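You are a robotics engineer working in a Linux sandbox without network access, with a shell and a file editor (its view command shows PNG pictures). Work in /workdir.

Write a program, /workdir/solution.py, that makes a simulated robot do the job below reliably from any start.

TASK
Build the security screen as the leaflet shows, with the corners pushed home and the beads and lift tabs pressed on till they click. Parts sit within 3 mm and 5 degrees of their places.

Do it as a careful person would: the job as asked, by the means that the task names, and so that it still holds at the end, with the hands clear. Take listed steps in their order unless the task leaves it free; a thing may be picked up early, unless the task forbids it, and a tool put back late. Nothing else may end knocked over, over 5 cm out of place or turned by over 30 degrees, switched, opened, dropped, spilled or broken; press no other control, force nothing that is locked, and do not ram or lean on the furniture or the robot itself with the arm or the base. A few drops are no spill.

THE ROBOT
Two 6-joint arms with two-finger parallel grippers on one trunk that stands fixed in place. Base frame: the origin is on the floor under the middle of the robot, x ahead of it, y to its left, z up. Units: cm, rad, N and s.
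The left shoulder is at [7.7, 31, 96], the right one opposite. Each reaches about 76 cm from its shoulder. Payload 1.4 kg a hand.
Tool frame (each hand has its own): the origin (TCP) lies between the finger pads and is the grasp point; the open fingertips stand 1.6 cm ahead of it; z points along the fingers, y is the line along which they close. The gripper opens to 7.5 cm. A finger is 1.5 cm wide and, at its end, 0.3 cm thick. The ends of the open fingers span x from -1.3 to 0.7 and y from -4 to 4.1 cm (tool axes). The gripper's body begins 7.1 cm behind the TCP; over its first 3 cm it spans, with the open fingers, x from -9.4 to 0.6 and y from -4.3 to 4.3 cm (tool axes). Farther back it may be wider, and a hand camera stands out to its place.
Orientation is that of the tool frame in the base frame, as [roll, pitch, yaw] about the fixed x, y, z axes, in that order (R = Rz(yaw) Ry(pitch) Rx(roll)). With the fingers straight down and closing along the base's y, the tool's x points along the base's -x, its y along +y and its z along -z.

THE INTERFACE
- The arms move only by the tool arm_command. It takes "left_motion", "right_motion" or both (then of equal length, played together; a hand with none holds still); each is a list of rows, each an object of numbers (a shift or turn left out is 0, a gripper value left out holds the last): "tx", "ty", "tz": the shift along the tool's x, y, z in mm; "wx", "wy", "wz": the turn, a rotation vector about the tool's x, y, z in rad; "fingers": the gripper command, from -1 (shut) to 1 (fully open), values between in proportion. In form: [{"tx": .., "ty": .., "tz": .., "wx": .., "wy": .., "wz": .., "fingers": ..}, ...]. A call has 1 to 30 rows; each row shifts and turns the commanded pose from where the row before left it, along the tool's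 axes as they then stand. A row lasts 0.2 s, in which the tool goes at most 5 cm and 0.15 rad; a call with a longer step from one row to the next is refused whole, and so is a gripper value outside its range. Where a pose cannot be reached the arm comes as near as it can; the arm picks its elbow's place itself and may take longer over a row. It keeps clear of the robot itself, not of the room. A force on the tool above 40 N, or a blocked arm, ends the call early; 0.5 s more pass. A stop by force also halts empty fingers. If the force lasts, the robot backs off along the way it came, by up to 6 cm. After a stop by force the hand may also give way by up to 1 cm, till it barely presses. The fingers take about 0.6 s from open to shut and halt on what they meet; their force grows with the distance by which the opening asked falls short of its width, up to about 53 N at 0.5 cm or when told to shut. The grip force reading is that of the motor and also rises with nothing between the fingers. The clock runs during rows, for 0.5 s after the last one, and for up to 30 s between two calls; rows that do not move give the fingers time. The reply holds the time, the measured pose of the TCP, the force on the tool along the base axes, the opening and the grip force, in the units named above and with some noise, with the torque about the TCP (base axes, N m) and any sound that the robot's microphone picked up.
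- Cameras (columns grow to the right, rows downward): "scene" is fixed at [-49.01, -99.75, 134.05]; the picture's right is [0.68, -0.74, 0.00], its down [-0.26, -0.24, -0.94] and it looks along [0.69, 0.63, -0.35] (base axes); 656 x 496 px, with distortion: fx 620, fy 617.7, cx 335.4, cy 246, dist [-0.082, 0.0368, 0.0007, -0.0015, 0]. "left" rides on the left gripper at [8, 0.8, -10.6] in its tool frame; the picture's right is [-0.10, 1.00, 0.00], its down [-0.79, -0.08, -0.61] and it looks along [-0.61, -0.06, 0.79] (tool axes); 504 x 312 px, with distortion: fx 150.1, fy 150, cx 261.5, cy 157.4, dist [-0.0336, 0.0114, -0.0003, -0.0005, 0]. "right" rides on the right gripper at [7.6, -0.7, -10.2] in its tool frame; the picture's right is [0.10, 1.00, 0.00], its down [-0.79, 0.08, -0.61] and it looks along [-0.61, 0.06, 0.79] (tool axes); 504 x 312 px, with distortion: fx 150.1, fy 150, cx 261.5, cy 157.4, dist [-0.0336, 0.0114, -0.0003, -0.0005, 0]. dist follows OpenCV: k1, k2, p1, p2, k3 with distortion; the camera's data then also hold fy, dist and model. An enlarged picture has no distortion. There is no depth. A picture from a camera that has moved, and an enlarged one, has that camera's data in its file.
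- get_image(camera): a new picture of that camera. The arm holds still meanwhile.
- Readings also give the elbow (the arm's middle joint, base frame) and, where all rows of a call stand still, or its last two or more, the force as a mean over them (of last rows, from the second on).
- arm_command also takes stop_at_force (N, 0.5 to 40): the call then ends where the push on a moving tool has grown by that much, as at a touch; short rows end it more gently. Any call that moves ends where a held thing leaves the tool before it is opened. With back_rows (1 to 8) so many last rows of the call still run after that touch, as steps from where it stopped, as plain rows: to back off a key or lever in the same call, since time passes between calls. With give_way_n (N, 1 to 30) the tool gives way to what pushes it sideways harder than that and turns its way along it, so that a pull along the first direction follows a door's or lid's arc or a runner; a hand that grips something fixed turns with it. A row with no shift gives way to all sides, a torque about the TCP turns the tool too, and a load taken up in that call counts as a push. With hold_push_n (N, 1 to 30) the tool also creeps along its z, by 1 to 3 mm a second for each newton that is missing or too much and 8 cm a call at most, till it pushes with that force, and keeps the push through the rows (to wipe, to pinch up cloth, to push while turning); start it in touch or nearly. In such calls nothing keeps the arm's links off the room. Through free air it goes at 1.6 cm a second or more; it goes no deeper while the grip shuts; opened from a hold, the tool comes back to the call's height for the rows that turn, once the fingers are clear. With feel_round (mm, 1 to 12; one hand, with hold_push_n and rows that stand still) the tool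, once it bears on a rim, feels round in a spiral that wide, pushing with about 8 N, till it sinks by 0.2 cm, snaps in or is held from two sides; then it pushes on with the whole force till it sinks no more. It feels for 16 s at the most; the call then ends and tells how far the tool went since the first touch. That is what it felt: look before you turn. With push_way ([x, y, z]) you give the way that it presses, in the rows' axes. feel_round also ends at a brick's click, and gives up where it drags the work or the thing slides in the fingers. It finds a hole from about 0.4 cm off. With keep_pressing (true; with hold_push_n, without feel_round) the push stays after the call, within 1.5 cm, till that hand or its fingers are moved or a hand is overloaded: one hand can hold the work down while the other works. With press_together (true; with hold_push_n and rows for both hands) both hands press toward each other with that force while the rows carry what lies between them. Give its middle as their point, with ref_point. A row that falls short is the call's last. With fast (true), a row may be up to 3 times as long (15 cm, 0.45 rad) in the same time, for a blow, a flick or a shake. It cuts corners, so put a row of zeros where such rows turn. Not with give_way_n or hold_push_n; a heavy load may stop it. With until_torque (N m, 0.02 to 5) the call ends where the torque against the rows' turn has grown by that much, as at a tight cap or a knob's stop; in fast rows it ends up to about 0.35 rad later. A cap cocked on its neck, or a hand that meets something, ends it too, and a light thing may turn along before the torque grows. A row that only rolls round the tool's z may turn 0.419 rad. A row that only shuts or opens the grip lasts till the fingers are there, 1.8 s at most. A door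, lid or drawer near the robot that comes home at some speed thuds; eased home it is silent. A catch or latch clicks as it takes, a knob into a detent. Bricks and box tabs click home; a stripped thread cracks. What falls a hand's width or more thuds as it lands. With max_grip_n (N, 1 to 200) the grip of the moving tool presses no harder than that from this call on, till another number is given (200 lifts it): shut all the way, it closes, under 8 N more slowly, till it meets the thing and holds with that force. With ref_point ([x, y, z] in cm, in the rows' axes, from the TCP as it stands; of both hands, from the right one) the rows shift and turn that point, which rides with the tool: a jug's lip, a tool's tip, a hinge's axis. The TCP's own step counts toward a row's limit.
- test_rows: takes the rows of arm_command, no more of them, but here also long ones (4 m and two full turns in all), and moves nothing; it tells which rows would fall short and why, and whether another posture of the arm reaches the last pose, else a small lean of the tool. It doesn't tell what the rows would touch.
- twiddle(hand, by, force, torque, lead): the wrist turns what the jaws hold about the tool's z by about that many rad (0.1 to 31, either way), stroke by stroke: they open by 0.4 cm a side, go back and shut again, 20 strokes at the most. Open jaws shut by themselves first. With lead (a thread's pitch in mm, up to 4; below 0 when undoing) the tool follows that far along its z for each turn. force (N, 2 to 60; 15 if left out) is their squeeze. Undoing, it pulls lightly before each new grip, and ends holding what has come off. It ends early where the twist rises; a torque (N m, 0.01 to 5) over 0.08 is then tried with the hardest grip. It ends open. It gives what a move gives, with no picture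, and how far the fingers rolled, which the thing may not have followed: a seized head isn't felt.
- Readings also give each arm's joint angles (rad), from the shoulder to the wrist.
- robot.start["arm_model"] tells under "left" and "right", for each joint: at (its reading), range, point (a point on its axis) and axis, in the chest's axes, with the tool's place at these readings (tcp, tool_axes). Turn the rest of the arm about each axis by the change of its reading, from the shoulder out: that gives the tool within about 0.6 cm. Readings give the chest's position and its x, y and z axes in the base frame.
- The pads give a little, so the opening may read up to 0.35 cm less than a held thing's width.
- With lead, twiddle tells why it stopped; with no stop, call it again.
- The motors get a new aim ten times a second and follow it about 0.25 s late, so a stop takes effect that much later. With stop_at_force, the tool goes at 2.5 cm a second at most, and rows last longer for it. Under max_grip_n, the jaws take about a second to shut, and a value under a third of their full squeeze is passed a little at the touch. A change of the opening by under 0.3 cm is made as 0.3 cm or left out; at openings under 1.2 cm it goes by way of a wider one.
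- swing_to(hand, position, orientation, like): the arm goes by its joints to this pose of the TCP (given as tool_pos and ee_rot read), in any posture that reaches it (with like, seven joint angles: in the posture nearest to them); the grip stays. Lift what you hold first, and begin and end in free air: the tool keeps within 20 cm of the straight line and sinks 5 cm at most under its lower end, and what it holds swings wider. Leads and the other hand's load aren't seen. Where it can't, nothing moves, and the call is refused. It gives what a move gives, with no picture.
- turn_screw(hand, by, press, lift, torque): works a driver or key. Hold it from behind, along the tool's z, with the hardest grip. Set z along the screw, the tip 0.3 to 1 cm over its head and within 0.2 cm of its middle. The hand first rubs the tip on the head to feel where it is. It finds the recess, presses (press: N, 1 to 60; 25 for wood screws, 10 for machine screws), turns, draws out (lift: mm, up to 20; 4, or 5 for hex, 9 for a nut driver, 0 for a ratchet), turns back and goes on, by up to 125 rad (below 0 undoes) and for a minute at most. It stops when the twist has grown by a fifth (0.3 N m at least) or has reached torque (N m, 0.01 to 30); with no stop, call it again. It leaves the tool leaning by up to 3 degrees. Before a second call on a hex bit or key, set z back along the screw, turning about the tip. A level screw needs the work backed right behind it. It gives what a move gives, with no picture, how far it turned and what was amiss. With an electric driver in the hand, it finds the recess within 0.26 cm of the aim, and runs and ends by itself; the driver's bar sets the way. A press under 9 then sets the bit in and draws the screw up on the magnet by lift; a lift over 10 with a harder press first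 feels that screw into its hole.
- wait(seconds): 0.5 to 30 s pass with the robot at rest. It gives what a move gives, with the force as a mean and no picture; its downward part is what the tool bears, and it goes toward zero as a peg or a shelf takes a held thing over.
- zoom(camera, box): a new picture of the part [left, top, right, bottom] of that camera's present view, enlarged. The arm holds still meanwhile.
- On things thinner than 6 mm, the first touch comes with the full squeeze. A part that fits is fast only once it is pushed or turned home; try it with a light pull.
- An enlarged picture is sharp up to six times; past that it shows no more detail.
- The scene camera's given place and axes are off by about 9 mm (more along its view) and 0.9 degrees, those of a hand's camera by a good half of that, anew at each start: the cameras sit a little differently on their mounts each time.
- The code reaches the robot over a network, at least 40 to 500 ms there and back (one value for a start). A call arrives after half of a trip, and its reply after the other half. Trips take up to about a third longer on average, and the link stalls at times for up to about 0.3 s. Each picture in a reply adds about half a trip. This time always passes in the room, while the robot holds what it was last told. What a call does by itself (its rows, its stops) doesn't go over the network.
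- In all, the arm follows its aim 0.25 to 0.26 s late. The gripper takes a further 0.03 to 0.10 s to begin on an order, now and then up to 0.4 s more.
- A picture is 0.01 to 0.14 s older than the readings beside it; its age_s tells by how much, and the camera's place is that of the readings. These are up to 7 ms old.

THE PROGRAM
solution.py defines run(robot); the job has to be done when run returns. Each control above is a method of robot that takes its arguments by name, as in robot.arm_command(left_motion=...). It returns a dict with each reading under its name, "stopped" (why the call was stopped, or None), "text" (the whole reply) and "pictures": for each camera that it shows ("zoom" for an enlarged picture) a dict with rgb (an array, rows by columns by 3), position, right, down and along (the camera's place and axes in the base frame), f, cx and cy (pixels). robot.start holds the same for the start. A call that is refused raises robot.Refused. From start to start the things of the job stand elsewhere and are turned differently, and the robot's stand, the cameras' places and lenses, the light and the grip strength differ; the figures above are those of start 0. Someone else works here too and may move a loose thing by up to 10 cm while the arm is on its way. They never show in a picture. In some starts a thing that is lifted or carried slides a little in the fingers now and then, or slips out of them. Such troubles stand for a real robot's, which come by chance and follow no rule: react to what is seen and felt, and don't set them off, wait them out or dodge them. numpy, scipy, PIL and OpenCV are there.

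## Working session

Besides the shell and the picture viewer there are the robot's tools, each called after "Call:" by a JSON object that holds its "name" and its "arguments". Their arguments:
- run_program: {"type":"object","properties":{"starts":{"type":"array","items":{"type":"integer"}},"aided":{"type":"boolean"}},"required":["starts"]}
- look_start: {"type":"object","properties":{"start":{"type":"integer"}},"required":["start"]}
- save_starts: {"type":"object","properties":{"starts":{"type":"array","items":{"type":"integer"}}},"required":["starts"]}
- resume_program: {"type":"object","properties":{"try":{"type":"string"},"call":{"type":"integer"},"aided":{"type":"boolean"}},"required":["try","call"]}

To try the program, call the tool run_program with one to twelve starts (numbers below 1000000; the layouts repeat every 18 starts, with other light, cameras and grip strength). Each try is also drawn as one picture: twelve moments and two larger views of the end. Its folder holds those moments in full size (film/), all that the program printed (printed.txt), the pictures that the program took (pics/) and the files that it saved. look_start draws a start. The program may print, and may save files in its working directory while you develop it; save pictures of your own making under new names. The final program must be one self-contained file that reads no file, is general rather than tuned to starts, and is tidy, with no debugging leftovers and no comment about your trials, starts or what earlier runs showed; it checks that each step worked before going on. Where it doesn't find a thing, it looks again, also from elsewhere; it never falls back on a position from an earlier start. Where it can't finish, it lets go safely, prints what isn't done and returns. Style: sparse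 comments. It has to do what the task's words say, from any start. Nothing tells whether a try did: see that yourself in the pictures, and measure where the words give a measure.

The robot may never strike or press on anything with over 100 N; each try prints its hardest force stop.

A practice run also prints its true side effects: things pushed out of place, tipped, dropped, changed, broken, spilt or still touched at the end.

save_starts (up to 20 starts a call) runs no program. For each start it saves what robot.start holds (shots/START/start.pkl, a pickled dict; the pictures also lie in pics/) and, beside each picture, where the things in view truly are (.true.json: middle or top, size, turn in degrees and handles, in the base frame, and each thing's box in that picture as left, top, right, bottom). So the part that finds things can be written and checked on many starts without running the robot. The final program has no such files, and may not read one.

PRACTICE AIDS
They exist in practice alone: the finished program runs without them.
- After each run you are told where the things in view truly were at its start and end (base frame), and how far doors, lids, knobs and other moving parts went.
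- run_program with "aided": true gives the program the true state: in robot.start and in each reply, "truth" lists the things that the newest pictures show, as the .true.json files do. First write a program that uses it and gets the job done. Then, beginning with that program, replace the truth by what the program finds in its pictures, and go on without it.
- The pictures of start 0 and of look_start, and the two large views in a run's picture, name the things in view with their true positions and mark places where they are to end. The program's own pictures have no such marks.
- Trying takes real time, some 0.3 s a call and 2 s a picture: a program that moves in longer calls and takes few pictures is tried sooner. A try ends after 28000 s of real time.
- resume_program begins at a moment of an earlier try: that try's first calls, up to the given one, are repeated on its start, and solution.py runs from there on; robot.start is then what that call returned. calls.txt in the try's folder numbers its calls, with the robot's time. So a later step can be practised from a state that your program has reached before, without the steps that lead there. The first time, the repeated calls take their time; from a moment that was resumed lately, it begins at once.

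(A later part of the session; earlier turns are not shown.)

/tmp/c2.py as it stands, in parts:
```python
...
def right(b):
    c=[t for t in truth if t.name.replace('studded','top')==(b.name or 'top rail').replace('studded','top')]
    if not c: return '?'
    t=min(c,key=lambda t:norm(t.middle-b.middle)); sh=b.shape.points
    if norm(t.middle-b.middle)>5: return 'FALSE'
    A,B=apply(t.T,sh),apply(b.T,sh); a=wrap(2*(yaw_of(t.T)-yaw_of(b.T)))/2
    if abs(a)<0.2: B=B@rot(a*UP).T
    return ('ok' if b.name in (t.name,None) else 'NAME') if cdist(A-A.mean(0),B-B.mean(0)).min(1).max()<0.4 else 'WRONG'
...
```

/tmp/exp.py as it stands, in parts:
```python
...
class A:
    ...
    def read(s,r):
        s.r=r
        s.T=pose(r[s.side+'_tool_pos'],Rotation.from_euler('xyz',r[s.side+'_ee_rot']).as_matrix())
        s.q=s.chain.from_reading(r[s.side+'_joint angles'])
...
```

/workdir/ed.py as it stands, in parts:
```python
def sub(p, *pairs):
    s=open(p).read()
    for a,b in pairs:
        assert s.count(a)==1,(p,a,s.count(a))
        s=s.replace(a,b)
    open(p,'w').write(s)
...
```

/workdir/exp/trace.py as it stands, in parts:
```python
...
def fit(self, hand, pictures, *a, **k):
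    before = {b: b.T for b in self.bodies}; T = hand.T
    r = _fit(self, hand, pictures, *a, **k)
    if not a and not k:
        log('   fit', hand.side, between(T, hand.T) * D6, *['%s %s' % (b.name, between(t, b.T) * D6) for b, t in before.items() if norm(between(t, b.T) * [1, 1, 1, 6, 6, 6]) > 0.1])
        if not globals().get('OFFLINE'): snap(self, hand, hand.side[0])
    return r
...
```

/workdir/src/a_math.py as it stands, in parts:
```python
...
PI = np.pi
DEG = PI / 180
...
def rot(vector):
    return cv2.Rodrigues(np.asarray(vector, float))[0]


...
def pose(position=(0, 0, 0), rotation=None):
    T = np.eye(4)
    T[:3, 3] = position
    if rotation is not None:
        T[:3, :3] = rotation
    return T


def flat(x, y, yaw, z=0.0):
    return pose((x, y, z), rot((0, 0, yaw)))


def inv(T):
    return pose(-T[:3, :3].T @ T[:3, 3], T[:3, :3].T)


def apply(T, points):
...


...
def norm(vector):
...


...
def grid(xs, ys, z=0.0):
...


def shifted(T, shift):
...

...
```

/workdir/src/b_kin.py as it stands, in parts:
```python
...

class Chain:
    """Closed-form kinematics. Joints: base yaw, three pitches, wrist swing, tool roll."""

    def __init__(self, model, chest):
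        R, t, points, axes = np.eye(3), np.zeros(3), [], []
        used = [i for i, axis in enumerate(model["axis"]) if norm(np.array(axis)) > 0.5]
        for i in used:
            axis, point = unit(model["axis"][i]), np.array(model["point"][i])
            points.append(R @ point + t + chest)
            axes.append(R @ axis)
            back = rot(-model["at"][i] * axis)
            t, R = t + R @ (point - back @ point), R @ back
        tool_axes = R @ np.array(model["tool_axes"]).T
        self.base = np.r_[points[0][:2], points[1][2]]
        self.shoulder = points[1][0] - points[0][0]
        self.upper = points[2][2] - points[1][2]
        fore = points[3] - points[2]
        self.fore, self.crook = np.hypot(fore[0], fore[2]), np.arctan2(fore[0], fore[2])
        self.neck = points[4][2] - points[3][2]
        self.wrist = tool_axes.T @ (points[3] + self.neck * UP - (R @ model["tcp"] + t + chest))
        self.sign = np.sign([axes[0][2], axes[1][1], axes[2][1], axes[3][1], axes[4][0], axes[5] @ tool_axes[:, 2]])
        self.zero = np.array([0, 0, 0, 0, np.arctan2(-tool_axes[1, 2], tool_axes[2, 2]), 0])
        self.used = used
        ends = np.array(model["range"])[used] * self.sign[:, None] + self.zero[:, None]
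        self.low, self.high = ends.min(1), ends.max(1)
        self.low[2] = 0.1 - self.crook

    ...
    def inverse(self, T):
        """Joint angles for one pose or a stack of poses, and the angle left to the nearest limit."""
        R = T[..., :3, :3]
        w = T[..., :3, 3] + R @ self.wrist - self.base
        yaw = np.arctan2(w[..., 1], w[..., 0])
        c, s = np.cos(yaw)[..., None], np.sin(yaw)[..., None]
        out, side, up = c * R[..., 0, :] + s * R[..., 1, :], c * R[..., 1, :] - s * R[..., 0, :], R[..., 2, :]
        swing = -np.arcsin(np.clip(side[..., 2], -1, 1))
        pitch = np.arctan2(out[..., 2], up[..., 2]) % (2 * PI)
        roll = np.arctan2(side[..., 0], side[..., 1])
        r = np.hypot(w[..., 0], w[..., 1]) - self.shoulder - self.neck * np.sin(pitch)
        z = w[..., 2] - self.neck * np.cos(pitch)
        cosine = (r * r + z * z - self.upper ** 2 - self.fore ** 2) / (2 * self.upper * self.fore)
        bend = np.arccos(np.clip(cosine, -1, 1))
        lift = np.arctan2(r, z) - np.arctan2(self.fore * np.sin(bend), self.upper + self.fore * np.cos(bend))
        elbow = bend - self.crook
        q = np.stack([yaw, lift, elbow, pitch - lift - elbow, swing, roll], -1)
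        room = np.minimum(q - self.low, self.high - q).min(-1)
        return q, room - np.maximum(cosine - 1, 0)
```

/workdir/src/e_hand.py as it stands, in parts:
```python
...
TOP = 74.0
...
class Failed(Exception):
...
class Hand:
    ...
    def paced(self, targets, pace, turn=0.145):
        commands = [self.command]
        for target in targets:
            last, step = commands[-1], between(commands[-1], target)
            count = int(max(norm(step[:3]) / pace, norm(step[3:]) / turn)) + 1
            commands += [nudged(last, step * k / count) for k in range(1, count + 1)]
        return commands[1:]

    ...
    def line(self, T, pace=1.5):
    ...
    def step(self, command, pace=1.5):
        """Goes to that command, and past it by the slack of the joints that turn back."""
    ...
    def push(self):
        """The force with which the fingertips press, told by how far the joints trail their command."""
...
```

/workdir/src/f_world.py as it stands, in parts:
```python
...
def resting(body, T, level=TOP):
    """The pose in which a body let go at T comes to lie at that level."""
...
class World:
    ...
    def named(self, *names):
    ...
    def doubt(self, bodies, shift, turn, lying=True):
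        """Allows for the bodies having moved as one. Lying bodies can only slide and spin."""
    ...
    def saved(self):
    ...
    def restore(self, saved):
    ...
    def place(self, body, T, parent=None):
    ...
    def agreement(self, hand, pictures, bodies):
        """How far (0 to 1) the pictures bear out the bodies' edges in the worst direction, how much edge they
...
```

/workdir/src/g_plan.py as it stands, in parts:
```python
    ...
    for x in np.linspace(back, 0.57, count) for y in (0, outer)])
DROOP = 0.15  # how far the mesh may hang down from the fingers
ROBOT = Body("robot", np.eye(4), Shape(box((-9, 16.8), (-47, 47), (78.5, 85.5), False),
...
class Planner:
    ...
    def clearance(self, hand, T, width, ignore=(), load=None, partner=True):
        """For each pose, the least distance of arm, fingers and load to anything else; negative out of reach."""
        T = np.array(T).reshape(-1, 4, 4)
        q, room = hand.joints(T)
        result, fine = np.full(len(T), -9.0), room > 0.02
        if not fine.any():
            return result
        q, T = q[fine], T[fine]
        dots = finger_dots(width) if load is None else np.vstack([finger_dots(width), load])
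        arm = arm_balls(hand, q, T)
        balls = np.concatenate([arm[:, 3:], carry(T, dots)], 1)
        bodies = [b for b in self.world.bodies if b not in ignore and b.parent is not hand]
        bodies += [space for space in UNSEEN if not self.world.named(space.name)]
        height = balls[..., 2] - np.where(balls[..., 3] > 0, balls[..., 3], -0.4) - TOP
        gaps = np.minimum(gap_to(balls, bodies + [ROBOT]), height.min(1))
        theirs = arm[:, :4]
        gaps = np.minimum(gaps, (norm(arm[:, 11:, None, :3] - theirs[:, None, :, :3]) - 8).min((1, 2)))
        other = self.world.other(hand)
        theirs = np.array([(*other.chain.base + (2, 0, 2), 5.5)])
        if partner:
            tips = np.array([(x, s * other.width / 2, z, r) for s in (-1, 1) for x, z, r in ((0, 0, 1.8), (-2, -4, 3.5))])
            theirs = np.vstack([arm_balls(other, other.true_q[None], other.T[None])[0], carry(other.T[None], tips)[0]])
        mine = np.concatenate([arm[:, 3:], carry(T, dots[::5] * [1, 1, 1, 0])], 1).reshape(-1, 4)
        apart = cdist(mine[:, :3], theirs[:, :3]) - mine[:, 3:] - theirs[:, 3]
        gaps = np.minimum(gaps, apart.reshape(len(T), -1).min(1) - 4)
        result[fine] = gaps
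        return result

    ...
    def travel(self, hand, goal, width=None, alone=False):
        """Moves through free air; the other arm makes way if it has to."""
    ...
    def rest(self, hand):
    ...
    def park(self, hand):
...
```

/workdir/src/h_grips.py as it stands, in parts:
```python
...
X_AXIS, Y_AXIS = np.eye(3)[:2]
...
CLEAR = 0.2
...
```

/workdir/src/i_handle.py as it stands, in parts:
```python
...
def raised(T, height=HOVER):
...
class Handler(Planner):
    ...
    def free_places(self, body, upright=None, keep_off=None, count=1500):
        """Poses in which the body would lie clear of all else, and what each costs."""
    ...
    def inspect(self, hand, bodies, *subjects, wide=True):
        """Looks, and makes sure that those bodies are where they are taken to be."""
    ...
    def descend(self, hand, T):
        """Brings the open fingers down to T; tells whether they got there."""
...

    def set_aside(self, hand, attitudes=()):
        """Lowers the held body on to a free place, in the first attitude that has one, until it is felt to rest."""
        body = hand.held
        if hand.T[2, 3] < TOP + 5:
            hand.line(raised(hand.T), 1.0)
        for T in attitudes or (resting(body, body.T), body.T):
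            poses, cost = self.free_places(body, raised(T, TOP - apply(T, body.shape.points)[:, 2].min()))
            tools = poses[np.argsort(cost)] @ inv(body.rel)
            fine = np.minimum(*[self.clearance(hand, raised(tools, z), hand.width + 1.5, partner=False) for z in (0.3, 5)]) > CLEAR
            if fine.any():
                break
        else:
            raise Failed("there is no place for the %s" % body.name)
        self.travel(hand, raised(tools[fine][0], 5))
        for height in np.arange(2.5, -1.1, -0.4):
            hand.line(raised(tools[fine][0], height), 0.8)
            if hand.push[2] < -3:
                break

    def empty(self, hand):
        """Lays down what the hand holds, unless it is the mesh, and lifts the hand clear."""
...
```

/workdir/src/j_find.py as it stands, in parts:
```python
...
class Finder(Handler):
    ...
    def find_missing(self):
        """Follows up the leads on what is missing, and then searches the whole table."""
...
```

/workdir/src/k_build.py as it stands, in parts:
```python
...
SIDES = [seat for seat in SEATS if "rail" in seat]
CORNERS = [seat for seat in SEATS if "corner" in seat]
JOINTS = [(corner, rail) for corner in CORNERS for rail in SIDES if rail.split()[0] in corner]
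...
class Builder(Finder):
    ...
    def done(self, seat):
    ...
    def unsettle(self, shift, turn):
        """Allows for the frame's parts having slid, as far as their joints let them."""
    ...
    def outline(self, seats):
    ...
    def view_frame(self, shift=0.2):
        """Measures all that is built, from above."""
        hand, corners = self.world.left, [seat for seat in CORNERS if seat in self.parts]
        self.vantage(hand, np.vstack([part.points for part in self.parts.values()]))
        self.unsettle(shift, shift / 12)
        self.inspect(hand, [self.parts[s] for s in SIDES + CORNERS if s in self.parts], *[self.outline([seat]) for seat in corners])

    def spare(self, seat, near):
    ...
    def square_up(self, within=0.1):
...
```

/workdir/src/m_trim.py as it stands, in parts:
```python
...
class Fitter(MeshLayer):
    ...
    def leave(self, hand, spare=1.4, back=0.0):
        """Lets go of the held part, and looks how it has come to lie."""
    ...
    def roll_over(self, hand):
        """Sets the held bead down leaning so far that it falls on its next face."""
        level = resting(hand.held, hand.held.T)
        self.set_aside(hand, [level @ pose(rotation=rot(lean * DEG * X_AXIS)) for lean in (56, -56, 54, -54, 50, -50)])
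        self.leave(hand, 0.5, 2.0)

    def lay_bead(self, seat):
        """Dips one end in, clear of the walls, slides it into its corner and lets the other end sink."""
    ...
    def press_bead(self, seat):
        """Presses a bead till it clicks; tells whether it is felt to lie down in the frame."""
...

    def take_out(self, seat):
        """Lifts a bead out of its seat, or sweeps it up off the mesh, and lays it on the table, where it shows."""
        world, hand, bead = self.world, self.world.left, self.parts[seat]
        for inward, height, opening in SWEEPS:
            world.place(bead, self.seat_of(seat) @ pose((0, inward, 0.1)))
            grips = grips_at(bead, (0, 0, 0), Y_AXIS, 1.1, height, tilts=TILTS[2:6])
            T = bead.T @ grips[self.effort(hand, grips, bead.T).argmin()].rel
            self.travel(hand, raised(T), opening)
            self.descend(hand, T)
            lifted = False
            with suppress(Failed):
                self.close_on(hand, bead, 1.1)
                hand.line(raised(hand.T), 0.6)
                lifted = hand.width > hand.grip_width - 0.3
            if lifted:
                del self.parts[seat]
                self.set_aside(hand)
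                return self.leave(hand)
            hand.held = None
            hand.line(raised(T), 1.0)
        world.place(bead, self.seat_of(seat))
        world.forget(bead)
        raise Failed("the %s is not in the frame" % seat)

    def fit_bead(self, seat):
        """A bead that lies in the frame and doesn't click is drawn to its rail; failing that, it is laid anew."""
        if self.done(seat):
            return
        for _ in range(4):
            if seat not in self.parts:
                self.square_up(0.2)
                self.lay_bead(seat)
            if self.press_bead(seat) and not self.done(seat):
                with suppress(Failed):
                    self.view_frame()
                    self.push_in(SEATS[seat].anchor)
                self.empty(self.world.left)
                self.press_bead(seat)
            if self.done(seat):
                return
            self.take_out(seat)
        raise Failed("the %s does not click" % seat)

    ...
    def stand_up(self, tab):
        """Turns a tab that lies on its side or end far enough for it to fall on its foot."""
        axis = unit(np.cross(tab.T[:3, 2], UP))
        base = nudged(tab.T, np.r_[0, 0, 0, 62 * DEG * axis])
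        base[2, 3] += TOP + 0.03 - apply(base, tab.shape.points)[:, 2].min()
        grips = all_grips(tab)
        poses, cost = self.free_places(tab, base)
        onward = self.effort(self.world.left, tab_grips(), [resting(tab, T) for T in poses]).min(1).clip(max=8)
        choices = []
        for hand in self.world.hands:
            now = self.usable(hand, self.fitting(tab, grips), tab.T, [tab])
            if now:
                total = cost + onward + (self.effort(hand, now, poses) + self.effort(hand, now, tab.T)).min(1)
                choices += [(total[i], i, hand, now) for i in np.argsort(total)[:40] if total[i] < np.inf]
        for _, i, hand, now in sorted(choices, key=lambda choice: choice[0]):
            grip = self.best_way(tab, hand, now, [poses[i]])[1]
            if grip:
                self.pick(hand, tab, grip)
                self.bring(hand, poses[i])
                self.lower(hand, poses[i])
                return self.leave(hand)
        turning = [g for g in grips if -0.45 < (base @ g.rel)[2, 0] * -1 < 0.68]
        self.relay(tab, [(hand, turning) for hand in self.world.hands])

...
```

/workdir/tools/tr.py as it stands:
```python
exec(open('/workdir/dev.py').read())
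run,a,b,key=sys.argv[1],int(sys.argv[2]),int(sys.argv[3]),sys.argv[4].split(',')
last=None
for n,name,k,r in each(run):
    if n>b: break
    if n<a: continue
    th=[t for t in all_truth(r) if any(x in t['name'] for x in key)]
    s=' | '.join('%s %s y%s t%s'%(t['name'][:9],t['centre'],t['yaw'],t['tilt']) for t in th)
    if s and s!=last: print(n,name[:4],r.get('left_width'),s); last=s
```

```bash
cd /workdir && cat src/l_mesh.py
```

```text
# ---------------------------------------------------------------- the mesh

MESH_LONG, MESH_WIDE, MESH_THICK = 11.85, 8.35, 0.2
SLOPES = np.arange(15, 56, 3) * DEG
FLIPS = [pose((0, 0, 0.1), rot(PI * axis)) @ pose((0, 0, -0.1)) for axis in np.vstack([np.zeros(3), np.eye(3)])]
BITE, CRADLE = 2.2, 5.0
WIGGLES = np.vstack([np.zeros(3), np.eye(3), -np.eye(3)]) * (0.33, 0.33, 0.033)
FINGER_GIVE = 0.45
# The far edge's way in: short of its seat, aside, height, roll, and how closely that is kept.
ENTRY = [(0.8, 0.4, 3, 0.08, 0.3), (0.7, 0.4, 1.9, 0.08, 0.1), (0.7, 0.4, 0.5, 0.08, 0.15),
         (0.6, -0.35, 0.5, 0.08, 0.3), (0.5, -0.35, 0.4, 0, 0.3), (0.4, 0, 0.05, 0, 0.3)]


def sloping(screen, slope, short=0.0, height=0.0):
    """The mesh with its left edge over its seat and its right edge raised."""
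    return screen @ pose((short - MESH_LONG, 0, LEDGE + height), rot((0, -slope, 0))) @ pose((MESH_LONG, 0, 0))


def at_edge(y, side, slant, pitch=0.0, width=MESH_THICK):
    """The tool's pose, in the mesh's axes, when the mesh's right edge lies across the lower pad."""
    inward = np.array([-np.cos(slant), np.sin(slant), 0])
    R = rot((0, -pitch, 0)) @ np.c_[np.cross(side * UP, inward), side * UP, inward]
    return pose((MESH_LONG, y, 0), R) @ pose((0, side * width / 2, BITE + slant - TIP))


class MeshLayer(Builder):
    def lowering(self, mesh, y, side, slant, slope):
        """Poses in which the open hand lets the mesh's edge down to just above the rail, and its slope then."""
        hand, screen = self.world.right, self.screen("left rail")
        first = np.array([slope - 0.1, slant, 0.1, 0.4])
        for pitch, turned in itertools.product(np.arange(22, 45, 4) * DEG, np.minimum(slant, np.array([25, 12, 0]) * DEG)):
            low = np.arcsin((1.75 + (BITE + turned) * np.cos(turned) * np.sin(pitch)) / (2 * MESH_LONG))
            path = [sloping(screen, a, short) @ at_edge(y, side, b, c, CRADLE)
                    for a, b, c, short in np.linspace(first, (low, turned, pitch - low, -0.3), 14)]
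            if self.clearance(hand, path + [shifted(path[-1], 4 * screen[:3, 0])], CRADLE, [mesh], partner=False).min() > 0.25:
                return path, low
        return None

    def landings(self, mesh, rel):
        """The slopes at which the right hand, at rel on the mesh, can set its far edge down, and their costs."""
        hand = self.world.right
        poses = np.array([sloping(self.screen(), slope, 0.5, height) @ rel for slope in SLOPES for height in (0, 6)])
        free = self.clearance(hand, poses, CRADLE, [mesh], partner=False).reshape(-1, 2).min(1) > 1
        room = hand.joints(poses)[1].reshape(-1, 2).min(1)
        return list(zip(5 * SLOPES[free] + 0.3 / room[free], SLOPES[free]))

    def first_workable(self, mesh, plans):
        for cost, hold, slope in sorted(plans)[:80]:
            if self.lowering(mesh, *hold, slope):
                return cost, hold, slope
        return np.inf, None, None

    def holds(self, mesh, shifts):
        """The holds, with their costs, that the right hand can take on the mesh at those places along the slot."""
        hand, found = self.world.right, []
        for hold in itertools.product((-6.8, -4, -1), (-1, 1), np.arange(0, 81, 8) * DEG):
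            rel = at_edge(*hold)
            poses = [raised(mesh.T @ pose(-shift * X_AXIS) @ rel, z) for shift in shifts for z in np.linspace(0, hold[0] + 13.3, 4)]
            if ((mesh.shape.gap(apply(rel, HAND_BALLS[:, :3])) - HAND_BALLS[:, 3]).min() > 0.8
                    and self.clearance(hand, poses, 3.0, [mesh], partner=False).min() > 0.1):
                found.append((hold[2] - 0.1 * hold[0] + 0.1 / hand.joints(poses)[1].min(), hold))
        return found

    def grip_mesh(self, mesh, hold):
        hand = self.world.right
        self.travel(hand, raised(mesh.T @ at_edge(*hold), hold[0] + 13.3), 3.0)
        self.world.doubt([mesh], 0.25, 0.02, lying=False)
        self.inspect(hand, [mesh], around((mesh.T @ at_edge(*hold))[:3, 3], 5))
        T = mesh.T @ at_edge(*hold)
        hand.line(raised(T, hold[0] + 12.8))
        hand.line(T, 1.0)
        if hand.settle(T, 0.08, 4) > 0.4:
            hand.line(raised(T, hold[0] + 13.3))
            raise Failed("the fingers met something at the mesh")
        self.close_on(hand, mesh, MESH_THICK)

    def take_mesh(self, mesh):
        """Lifts the mesh out by its near edge; one that stands too near is first moved along its slot."""
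        world, hand = self.world, self.world.right
        outward = unit((mesh.middle - hand.chain.base) * [1, 1, 0])
        world.place(mesh, min((mesh.T @ flip for flip in FLIPS), key=lambda T: T[2, 1] + T[:3, 0] @ outward))

        def plan(shift):
            return self.first_workable(mesh, [(own + cost, hold, slope) for own, hold in self.holds(mesh, [shift])
                                              for cost, slope in self.landings(mesh, at_edge(*hold))])

        spare = 5.8 - apply(inv(mesh.T), world.named("stand")[0].middle)[0]
        cost, hold, slope = plan(0)
        if plan(spare)[0] + 1 < cost and (holds := self.holds(mesh, [0, spare])):
            goal = mesh.T @ pose(-spare * X_AXIS)
            self.grip_mesh(mesh, min(holds, key=lambda entry: entry[0] - 2 * entry[1][2])[1])
            T = goal @ inv(mesh.rel)
            for step in (raised(hand.T, 0.8), raised(T, 0.8), T):
                hand.line(step, 0.4)
            hand.set_width(3.0)
            hand.held = None
            world.place(mesh, mesh.T)
            hand.line(raised(hand.T, mesh.points[:, 2].max() + 4.5 - hand.T[2, 3]))
            cost, hold, slope = plan(0)
        if not hold:
            raise Failed("no grip brings the mesh into the frame")
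        self.grip_mesh(mesh, hold)
        self.mesh_plan, self.mesh_home = (hold, slope), mesh.T
        hand.ramp(raised(hand.command, 6.5), 0.6)

    def aim_edge(self, mesh, low, short, aside, height, roll):
        """The tool's pose that has the mesh's far edge that far from its seat, and rolled up about its low end."""
        hand, corner = self.world.right, np.array([-MESH_LONG, low * MESH_WIDE, 0])
        grip = pose(hand.T[:3, 3])
        axis = unit(apply(mesh.T, corner) - grip[:3, 3])
        twist = -axis * (mesh.T[2, 1] + low * roll) / np.cross(axis, mesh.T[:3, 1])[2]
        turns = np.array([grip @ pose(rotation=rot(share * twist)) @ inv(grip) for share in (1, 0.7, 0.35, 0)])
        rolled = turns[0] @ mesh.T
        x, y, z = apply(rolled, corner)
        edge = flat(x, y, np.arctan2(-rolled[0, 1], rolled[1, 1]), z)
        poses = self.screen("left rail") @ pose(corner + (short, -low * aside, LEDGE + height)) @ inv(edge) @ turns @ hand.T
        free = self.clearance(hand, poses, CRADLE, [mesh], partner=False)
        return poses[np.argmax(np.minimum(hand.joints(poses)[1], 0.08) + (free > 0.5))]

    def set_edge(self, mesh, slope):
        """Dips one far corner into the frame, leans it on the rail beside it, and levels the edge on to the flange."""
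        world, hand = self.world, self.world.right
        self.travel(hand, sloping(self.screen("left rail"), slope, 0.6, 6) @ inv(mesh.rel))
        self.vantage(world.left, np.vstack([self.outline(CORNERS[::2]), raised(mesh.T, -3)[:3, 3] + around(0, 12)]),
                     face=unit(UP - self.screen()[:3, 0]))
        world.doubt([mesh], 0.3, 0.1, lying=False)
        self.watch_mesh(mesh, [mesh])
        low = -np.sign(mesh.T[2, 1])
        for short, aside, height, roll, within in ENTRY:
            T = self.aim_edge(mesh, low, short, aside, height, roll)
            hand.glide(T, 0.5)
            hand.settle(T, within, 3, apply(mesh.rel, (-MESH_LONG, low * MESH_WIDE, 0)))
            if height > HEIGHT:
                self.watch_mesh(mesh, [mesh] * (height > 2))

    def lay_mesh(self):
        """Sets the far edge on the flanges, lets the near edge down on one finger, and draws that finger out."""
        world, hand = self.world, self.world.right
        if "mesh" in self.parts:
            return
        mesh = world.named("mesh")[0]
        if not hand.held:
            self.take_mesh(mesh)
        hold, slope = self.mesh_plan
        self.set_edge(mesh, slope)
        slope = self.first_workable(mesh, [(abs(s - np.arcsin(mesh.T[2, 0])), hold, s) for s in SLOPES])[2]
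        if not slope:
            raise Failed("the hand has no room to let the mesh down")
        self.hold_down(apply(self.parts["left rail"].T, (0, -0.2, HEIGHT)), 5)
        path, low = self.lowering(mesh, *hold, slope)
        slip = between(sloping(self.screen("left rail"), slope, 0.4) @ at_edge(*hold), hand.T)
        with suppress(Failed):
            for width in (1.5, 3, CRADLE):
                hand.send([hand.command], width)
            world.place(mesh, sloping(self.screen("left rail"), low))
            hand.follow([nudged(T, slip * share) for T, share in zip(path, np.linspace(0.9, 0, len(path)))], 0.8)
            self.let_up()
            self.true_up(mesh)
        self.hold_down(apply(self.screen("left rail"), (1.8 - MESH_LONG, 0, 1.2)), 8)
        hand.held, self.parts["mesh"], mesh.shape = None, mesh, SHAPES["laid mesh"]
        world.place(mesh, self.seat_of("mesh"))
        hand.ramp(shifted(hand.command, 4 * self.screen()[:3, 0]), 0.3)
        self.let_up()
        hand.line(raised(hand.T, 4))
        self.park(hand)

    def hold_down(self, point, force):
        hand = self.world.left
        with suppress(Failed):
            self.touch(hand, point)
            hand.bear_down(2.0, 1.2)
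            hand.press(hand.T, -force * UP)

    def let_up(self):
        hand = self.world.left
        hand.press(hand.T, -0.5 * UP)
        hand.line(raised(hand.T))

    def true_up(self, mesh):
        """Moves the finger that carries the mesh's near edge until that edge is over its seat."""
        world, hand = self.world, self.world.right
        self.vantage(world.left, self.outline(CORNERS))
        world.doubt([mesh], 0.4, 0.03)
        self.unsettle(0.2, 0.015)
        for _ in range(2):
            self.watch_mesh(mesh)
            miss = self.mesh_miss(mesh).diagonal().clip(-1, 1)
            miss[0] *= miss[0] < -0.3
            if abs(miss).max() < 0.1:
                break
            hand.settle(shifted(hand.T, self.screen()[:3, :2] @ miss), 0.05, 3)
            world.doubt([mesh], norm(miss), norm(miss) / 20)

    def mesh_miss(self, mesh):
        """How far the middles of the mesh's left and right edge are from their seats, in the screen's axes."""
        return np.array([(x, 0) - apply(inv(self.screen(rail)) @ mesh.T, (x, 0, 0))[:2]
                         for x, rail in ((-MESH_LONG, "left rail"), (MESH_LONG, "right rail"))])

    def watch_mesh(self, mesh, checked=()):
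        self.world.doubt([mesh], 0.08, 0.015, lying=False)
        self.unsettle(0.04, 0.004)
        self.inspect(self.world.left, checked, np.vstack([mesh.points, self.outline(CORNERS)]))

    def covered(self, rail, place):
        """How wide a strip of the rail's white top the mesh dims at that place along it."""
        world, hand = self.world, self.world.left
        spots = grid((-0.7, 0.71, 0.05), (-0.8, 0.99, 0.03), HEIGHT) + place * X_AXIS
        local = apply(inv(hand.camera) @ rail.T, spots)
        if not world.pictures[0].shows(world.pictures[0].pixels(local)).all() or (
                trace(hand.camera, local / local[:, 2:], world.screens(hand), 0.2)[1] >= 0).any():
            self.vantage(hand, around(apply(rail.T, (0.7 * place, 3, 0)), 7))
            world.look(hand)
        picture = world.shoot(hand, apply(rail.T, spots))
        light = picture.sample(picture.pixels(apply(inv(hand.camera) @ rail.T, spots))).reshape(29, -1, 3).mean((0, 2))
        white = max(light.max(), 0.85 * np.percentile(picture.rgb.mean(2), 98))
        return 0.03 * (light < 0.6 * white).sum()

    def overhang(self):
        """The shift and turn that take the mesh off the rails on which the camera sees it lie."""
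        self.view_frame(0.5)
        rows, wanted = [], []
        for corner, side in JOINTS:
            rail = self.parts[side]
            place = 0.7 * apply(inv(rail.T), self.parts[corner].T[:3, 3])[0]
            overlap = self.covered(rail, place)
            rows.append([*rail.T[:2, 1], place])
            wanted.append((overlap + 0.1) * (overlap > 0.05))
        return 2 * np.linalg.lstsq(np.array(rows), np.array(wanted), rcond=None)[0]

    def on_flanges(self):
        return apply(self.world.left.T, TIP * UP)[2] < TOP + LEDGE + MESH_THICK + 0.3

    def rub_in(self, moves):
        """Draws the mesh along under the fingertips, to one place after the other, until it drops in."""
        hand, tips = self.world.left, pose(TIP * UP)
        start = hand.T @ tips
        for x, y, turn in moves:
            for _ in range(12):
                miss = between(hand.T @ tips, nudged(start, np.array([x, y, 0, 0, 0, turn]))) * [1, 1, 0, 0, 0, 1]
                if self.on_flanges() or norm(miss * [1, 1, 1, 1, 1, 6]) < 0.09:
                    break
                hand.ramp(nudged(hand.command, miss * min(0.9, 0.6 / norm(miss))), 0.25)

    def seat_mesh(self):
        """Feels whether the mesh lies down on the flanges, and draws it off the rails until it does."""
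        hand = self.world.left
        if self.done("mesh"):
            return
        for attempt in range(10):
            move = self.overhang()
            self.touch(hand, apply(self.screen(), (0, 0, HEIGHT + 0.3)), 6.0)
            hand.bear_down(2.0 + min(attempt, 3) / 2, 2.0)
            if self.on_flanges():
                self.fasten("mesh")
                return self.let_up()
            stroke = move * (1 + min(attempt, 4) / 4 + FINGER_GIVE / max(norm(move), 0.15))
            self.rub_in(stroke + WIGGLES[:1 if norm(move) > 0.5 else None])
            self.let_up()
        raise Failed("the mesh does not drop into the frame")

    def touch(self, hand, point, width=0.3):
        """Brings the fingertips down to just above a point; gives the pose in which they rest on it."""
        headings, ignore = yaw_of(self.screen()) + np.arange(4) * PI / 2, [*self.parts.values(), *self.world.named("mesh")]
        poses = np.array([tips_at(point, facing(heading, tilt), point[2] - TOP) for heading in headings for tilt in TILTS[2:8]])
        free = np.minimum(*[self.clearance(hand, raised(poses, z), width, ignore) for z in (0, 2.5)])
        cost = 0.12 / hand.joints(poses)[1].clip(0.01) + 30 * (1 + poses[:, 2, 2]) - 0.2 * poses[:, :3, 0] @ hand.T[:3, 0]
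        if free.max() < 0.05:
            raise Failed("the fingertips don't reach the place to press")
        T = poses[np.argmin(np.where(free >= 0.05, cost, np.inf))]
        self.travel(hand, raised(T, 2.5), width, alone=True)
        self.world.look(hand)
        hand.line(raised(T, 0.4), 0.8)
        hand.settle(raised(T, 0.15), 0.08, 3)
        return T
```

```bash
cd /workdir && tools/steps 032_start100 | cut -c1-900; tools/steps 032_start107 | cut -c1-900
```

```text
0@91 1@169 2@229 3@299 4@396 5@512 7@535 9@598 10@672 11@776 12@827 13@915 11@1243 15@1394 <F@1443 15 the fingers met something at the short bead> 11@1451 11@1458 15@1466 16@1527 17@1613 18@1703 <F@1762 18 there is no place for the black bead> 11@1782 11@1789 18@1795 19@1861 20@1934 11@1998 [2141 2465] END cpu 137 
0@95 1@147 <F@151 1 the top rail is not where it was> 1@159 2@224 3@288 4@389 5@457 7@480 9@544 10@635 11@761 12@826 13@920 11@1200 15@1523 16@1813 17@1877 18@1962 19@2106 20@2174 11@2248 [2415 3157] END cpu 162 
```

```bash
cd /workdir && tools/lg 032_start107 920 1530 'overhang|rub_in|bear|push_in|square|gaps|on_fl' 170 | head -70; python3 tools/tr.py 032_start107 900 1200 'mesh' | awk 'NR%6==0' | cut -c1-120 | head -40
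```

```text
[927 1223] view gaps [0.04 0.04 0.1 0.02 0.02 0.06 0.01 0.05] skew -0.03 [np.float64(-0.03), np.float64(0.02)]
[938 1234] overhang [-0.02 0.83 -0.04] [0. 0. 0. 0.75 0. 0. 0.72 0.03]
[955 1258] bear [39.12 26.36 75.14] push [-0.03 0.06 -3.56]
[969 1270] view gaps [0.23 0.03 0.11 0.02 0.03 0.24 0.02 0.1 ] skew -0.02 [np.float64(-0.0), np.float64(0.0)]
[983 1287] overhang [-0.1 0.67 0.33] [0. 0. 0. 0.57 0. 0.06 0.57 0. ]
[995 1304] bear [39. 26.41 75.17] push [0.04 0.03 -3.77]
[1009 1318] view gaps [0.43 0.02 0.11 0.05 0.03 0.47 0.02 0.13] skew -0.02 [np.float64(-0.01), np.float64(0.0)]
[1023 1335] overhang [-0.01 0.47 0.04] [0. 0. 0. 0.36 0. 0. 0.39 0. ]
[1038 1355] bear [39.1 26.43 75.19] push [0.09 0.08 -4.1 ]
[1115 1445] view gaps [0.78 0.16 0.14 0.24 0.04 0.8 0.01 0.11] skew -0.08 [np.float64(-0.01), np.float64(0.01)]
[1135 1472] overhang [-0.09 0.31 0.32] [0. 0. 0. 0.21 0. 0.06 0.21 0. ]
[1149 1492] bear [38.84 26.32 75.15] push [-0.01 -0.1 -4.75]
[1161 1503] view gaps [0.76 0.22 0.16 0.24 0.04 0.79 0. 0.15] skew -0.04 [np.float64(-0.01), np.float64(0.0)]
[1176 1522] overhang [-0.08 -0. 0.32] [0. 0. 0. 0. 0. 0.06 0. 0.03]
[1198 1551] bear [39.21 26.26 74.49] push [0.19 -0.21 -4.57]
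[1200 1553] === STEP 11 square_up () cpu 67
[1207 1557] view gaps [0.75 0.19 0.15 0.23 0.04 0.8 0.02 0.12] skew -0.06 [np.float64(0.0), np.float64(0.02)]
[1207 1557] push_in left rail
[1273 1639] view gaps [0.02 0.24 0.98 0.28 -0.01 0. 0.03 0.93] skew -0.04 [np.float64(0.01), np.float64(0.0)]
[1273 1639] push_in right rail
[1328 1703] view gaps [0. 0.27 0.01 0.34 -0. 0. -0.05 -0. ] skew 0.02 [np.float64(0.01), np.float64(-0.0)]
[1328 1703] push_in bottom rail
[1394 1775] view gaps [0.02 -0. 0.08 0.01 -0.04 0.03 -0.03 0. ] skew 0.19 [np.float64(0.0), np.float64(-0.0)]
[1394 1775] push_in bottom rail
[1470 1854] view gaps [0.04 -0.03 0.42 0. -0. 0.03 -0.02 -0. ] skew 0.05 [np.float64(-0.01), np.float64(0.01)]
[1470 1854] push_in right rail
[1523 1922] view gaps [-0. 0.01 -0. -0. 0. 0. 0.03 -0.03] skew -0.02 [np.float64(0.01), np.float64(0.0)]
[1530 1930] view gaps [0.02 0.01 -0. -0.01 0.06 0.01 0.02 -0.01] skew -0.03 [np.float64(-0.0), np.float64(-0.0)]
979 arm_ 7.51 security  [39.1, 25.5, 74.9] y91.0 t3
1040 arm_ 5.99 security  [39.1, 25.7, 74.9] y91.0 t3 | slotted m [44.1, -47.4, 75.6] y-97.0 t0
1066 arm_ 5.99 security  [39.0, 26.0, 74.9] y91.0 t3 | slotted m [44.1, -47.4, 75.6] y-97.0 t0
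1150 arm_ 5.99 security  [38.9, 25.8, 74.9] y91.0 t3 | slotted m [44.1, -47.4, 75.6] y-97.0 t0
```

```bash
cd /workdir && cat > /tmp/e1.py <<'E'
exec(open('ed.py').read())
sub('src/b_kin.py',
("""        bend = np.arccos(np.clip(cosine, -1, 1))
""","""        bend = np.arccos(np.clip(cosine, -1, np.cos(LEAST_BEND + 0.01)))
"""),
("return q, room - np.maximum(cosine - 1, 0)","return q, room - 10 * np.maximum(cosine - np.cos(bend), 0)"),
("self.low[2] = 0.1 - self.crook","self.low[2] = LEAST_BEND - self.crook"),
("class Chain:","LEAST_BEND = 0.1  # of the elbow\n\n\nclass Chain:"))
sub('src/e_hand.py',
("""            count = int(max(norm(step[:3]) / pace, norm(step[3:]) / turn)) + 1
""","""            swing = np.ptp(self.chain.inverse(np.array([last, target]))[0], axis=0).max()
            count = int(max(norm(step[:3]) / pace, norm(step[3:]) / turn, swing / 0.2)) + 1
"""))
sub('src/g_plan.py',
("gaps = np.minimum(gaps, apart.reshape(len(T), -1).min(1) - 4)","gaps = np.minimum(gaps, 3 * (apart.reshape(len(T), -1).min(1) - ARMS_APART))"),
("DROOP = 0.15","ARMS_APART = 6.3  # the robot lets its arms come no closer\nDROOP = 0.15"))
sub('src/i_handle.py',
('''    def set_aside(self, hand, attitudes=()):
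        """Lowers the held body on to a free place, in the first attitude that has one, until it is felt to rest."""
        body = hand.held
        if hand.T[2, 3] < TOP + 5:
            hand.line(raised(hand.T), 1.0)
        for T in attitudes or (resting(body, body.T), body.T):
            poses, cost = self.free_places(body, raised(T, TOP - apply(T, body.shape.points)[:, 2].min()))
            tools = poses[np.argsort(cost)] @ inv(body.rel)
            fine = np.minimum(*[self.clearance(hand, raised(tools, z), hand.width + 1.5, partner=False) for z in (0.3, 5)]) > CLEAR
            if fine.any():
                break
        else:
            raise Failed("there is no place for the %s" % body.name)
        self.travel(hand, raised(tools[fine][0], 5))
        for height in np.arange(2.5, -1.1, -0.4):
            hand.line(raised(tools[fine][0], height), 0.8)
            if hand.push[2] < -3:
                break
''','''    def bring_aside(self, hand, attitudes):
        """Carries the held body to above a free place, in the first attitude that has one; gives the tool's pose there."""
        body = hand.held
        if hand.T[2, 3] < TOP + 5:
            hand.line(raised(hand.T), 1.0)
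        for T in attitudes:
            poses, cost = self.free_places(body, raised(T, TOP - apply(T, body.shape.points)[:, 2].min()))
            cost += 0.3 * (abs(norm(poses[:, :2, 3] - hand.chain.base[:2]) - 36) - 6).clip(0)
            tools = poses[np.argsort(cost)] @ inv(body.rel)
            fine = np.minimum(*[self.clearance(hand, raised(tools, z), hand.width + 1.5, partner=False) for z in (0.3, 5)]) > CLEAR
            if fine.any():
                self.travel(hand, raised(tools[fine][0], 5))
                return tools[fine][0]
        raise Failed("there is no place for the %s" % body.name)

    def set_aside(self, hand):
        """Lowers the held body on to a free place until it is felt to rest."""
        T = self.bring_aside(hand, [resting(hand.held, hand.held.T), hand.held.T])
        for height in np.arange(2.5, -1.1, -0.4):
            hand.line(raised(T, height), 0.8)
            if hand.push[2] < -3 and hand.T[2, 3] > T[2, 3] + height + 0.3:
                break
'''))
sub('src/m_trim.py',
('''        """Sets the held bead down leaning so far that it falls on its next face."""
        level = resting(hand.held, hand.held.T)
        self.set_aside(hand, [level @ pose(rotation=rot(lean * DEG * X_AXIS)) for lean in (56, -56, 54, -54, 50, -50)])
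        self.leave(hand, 0.5, 2.0)
''','''        """Sets the held bead down leaning so far that it falls on its next face, the same way round each time."""
        name, rel, level = hand.held.name, hand.held.rel, resting(hand.held, hand.held.T)
        T = self.bring_aside(hand, [level @ pose(rotation=rot(lean * DEG * X_AXIS)) for lean in (56, 54, 52, 50)])
        self.descend(hand, T)
        self.leave(hand, 0.5, 2.0)
        bead = min(self.world.named(name), key=lambda b: norm(b.middle - (T @ rel)[:3, 3]))
        self.world.place(bead, bead.T @ flat(0, 0, PI * (bead.T[:3, 0] @ (T @ rel)[:3, 0] < 0)))
'''),
('''    def take_out(self, seat):''','''    def take_out(self, seat, roll):'''),
('''                del self.parts[seat]
                self.set_aside(hand)
''','''                del self.parts[seat]
                if roll:
                    return self.roll_over(hand)
                self.set_aside(hand)
'''),
('''        """A bead that lies in the frame and doesn't click is drawn to its rail; failing that, it is laid anew."""
''','''        """A bead that lies in the frame and doesn't click is drawn to its rail; failing that, it is laid anew,
        and in the end taken to be upside down."""
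'''),
("""        for _ in range(4):
            if seat not in self.parts:
                self.square_up(0.2)
                self.lay_bead(seat)
            if self.press_bead(seat) and not self.done(seat):
""","""        for attempt in range(4):
            if seat not in self.parts:
                self.square_up(0.2)
                self.lay_bead(seat)
            down = self.press_bead(seat)
            if down and not self.done(seat):
"""),
("self.take_out(seat)\n        raise","self.take_out(seat, down and attempt > 0)\n        raise"))
sub('src/n_job.py',
("""        for hand in self.world.hands:
            self.empty(hand)
        self.find_missing()
""","""        for hand in self.world.hands:
            self.empty(hand)
        if not self.world.right.held:
            with suppress(Failed):
                self.park(self.world.right)
        self.find_missing()
"""))
sub('src/k_build.py',
('''        self.unsettle(shift, shift / 12)
        self.inspect(hand, [self.parts[s] for s in SIDES + CORNERS if s in self.parts], *[self.outline([seat]) for seat in corners])
''','''        known = self.world.saved()
        self.unsettle(shift, shift / 12)
        self.inspect(hand, [self.parts[s] for s in SIDES + CORNERS if s in self.parts], *[self.outline([seat]) for seat in corners])
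        if "mesh" in self.parts and len(corners) == 4 and not all(map(self.engaged, JOINTS)):
            self.relocate(known)

    def relocate(self, known):
        """Tries whether the last pictures are better explained by the whole frame having slid."""
        world, hand = self.world, self.world.left
        frame = [b for b in self.parts.values() if b.parent is None]
        known = (world.bodies[:], (known[1][0], [known[1][1][known[0].index(b)] for b in world.bodies]), known[2])
        fits = [(world.agreement(hand, world.pictures, frame)[2], world.saved())]
        for x, y, _ in grid((-3, 3.1, 2), (-3, 3.1, 2)):
            world.restore(known)
            for body in frame:
                body.rel = shifted(body.T, (x, y, 0))
            world.doubt(frame, 0.9, 0.04)
            world.fit(hand, world.pictures[:1])
            self.unsettle(0.3, 0.02)
            world.fit(hand, world.pictures)
            fits.append((world.agreement(hand, world.pictures, frame)[2], world.saved()))
        world.restore(max(fits, key=lambda fit: fit[0])[1])
'''))
E
python3 /tmp/e1.py; cat tools/ck.py; grep -n "def grid" -A6 src/a_math.py; ls runs/032_start109/ck | tail -30; tools/lg 032_start109 1720 1990 'view|FAIL|stock' 160 | head -20; grep -n "saved()\|restore(" src/*.py
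```

```text
exec(open('/workdir/mock.py').read())
def load(run,ck):
    "Job from a checkpoint, on the mock robot"
    class R: pass
    r=R(); b=load_checkpoint(f'/workdir/runs/{run}/ck/{ck}*',r); m=Mock(r.start); b.world.robot=m
    for h in b.world.hands: h.robot=m; m.T[h.side]=h.command=h.read; m.w[h.side]=h.width; h.clicked=h.swaying=False
    return b
65:def grid(xs, ys, z=0.0):
66-    return np.stack(np.meshgrid(np.arange(*xs), np.arange(*ys), z, indexing="ij"), -1).reshape(-1, 3)
67-
68-
69-def shifted(T, shift):
70-    return pose(T[:3, 3] + shift, T[:3, :3])
71-
0089_found.pkl
0094_fail.pkl
0167_fail.pkl
0200_s1.pkl
0268_s2.pkl
0339_s3.pkl
0432_s4.pkl
0503_s5.pkl
0529_s6.pkl
0594_s8.pkl
0662_s10.pkl
0767_s11.pkl
0774_s12.pkl
0854_s13.pkl
0896_s14.pkl
1047_s12.pkl
1126_s16.pkl
1142_fail.pkl
1162_s12.pkl
1168_s12.pkl
1255_s17.pkl
1344_s18.pkl
1416_fail.pkl
1430_s12.pkl
1437_s12.pkl
1452_fail.pkl
1637_s12.pkl
1645_s12.pkl
1758_fail.pkl
1773_fail.pkl
[1758 1655] view gaps [0.2 0.01 -0.2 -0.03 2.11 -0.01 -2.15 0.06] skew -0.07 [np.float64(0.04), np.float64(0.16)]
[1758 1655] FAILED 18 a joint has come open
[1763 1672] view gaps [0.39 -2.41 0.03 0.23] [np.float64(0.06)]
[1773 1692] FAILED 1 the short rail could not be gripped where it lay
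src/f_world.py:104:    def restore(self, saved):
src/f_world.py:236:        saved, before = self.saved(), self.agreement(hand, self.pictures, bodies)[2]
src/f_world.py:240:            self.restore(saved)
src/j_find.py:183:        world, trials, before, wanted = self.world, [], self.world.saved(), self.missing() + ["leaflet"]
src/j_find.py:199:            trials.append(Trial(score * evidence / blotch ** 3, score, filled, bodies[0], world.saved()))
src/j_find.py:200:            world.restore(before)
src/j_find.py:204:        world.restore(best.world)
src/j_find.py:211:            world.restore(before)
src/k_build.py:105:        known = self.world.saved()
src/k_build.py:116:        fits = [(world.agreement(hand, world.pictures, frame)[2], world.saved())]
src/k_build.py:118:            world.restore(known)
src/k_build.py:125:            fits.append((world.agreement(hand, world.pictures, frame)[2], world.saved()))
src/k_build.py:126:        world.restore(max(fits, key=lambda fit: fit[0])[1])
```

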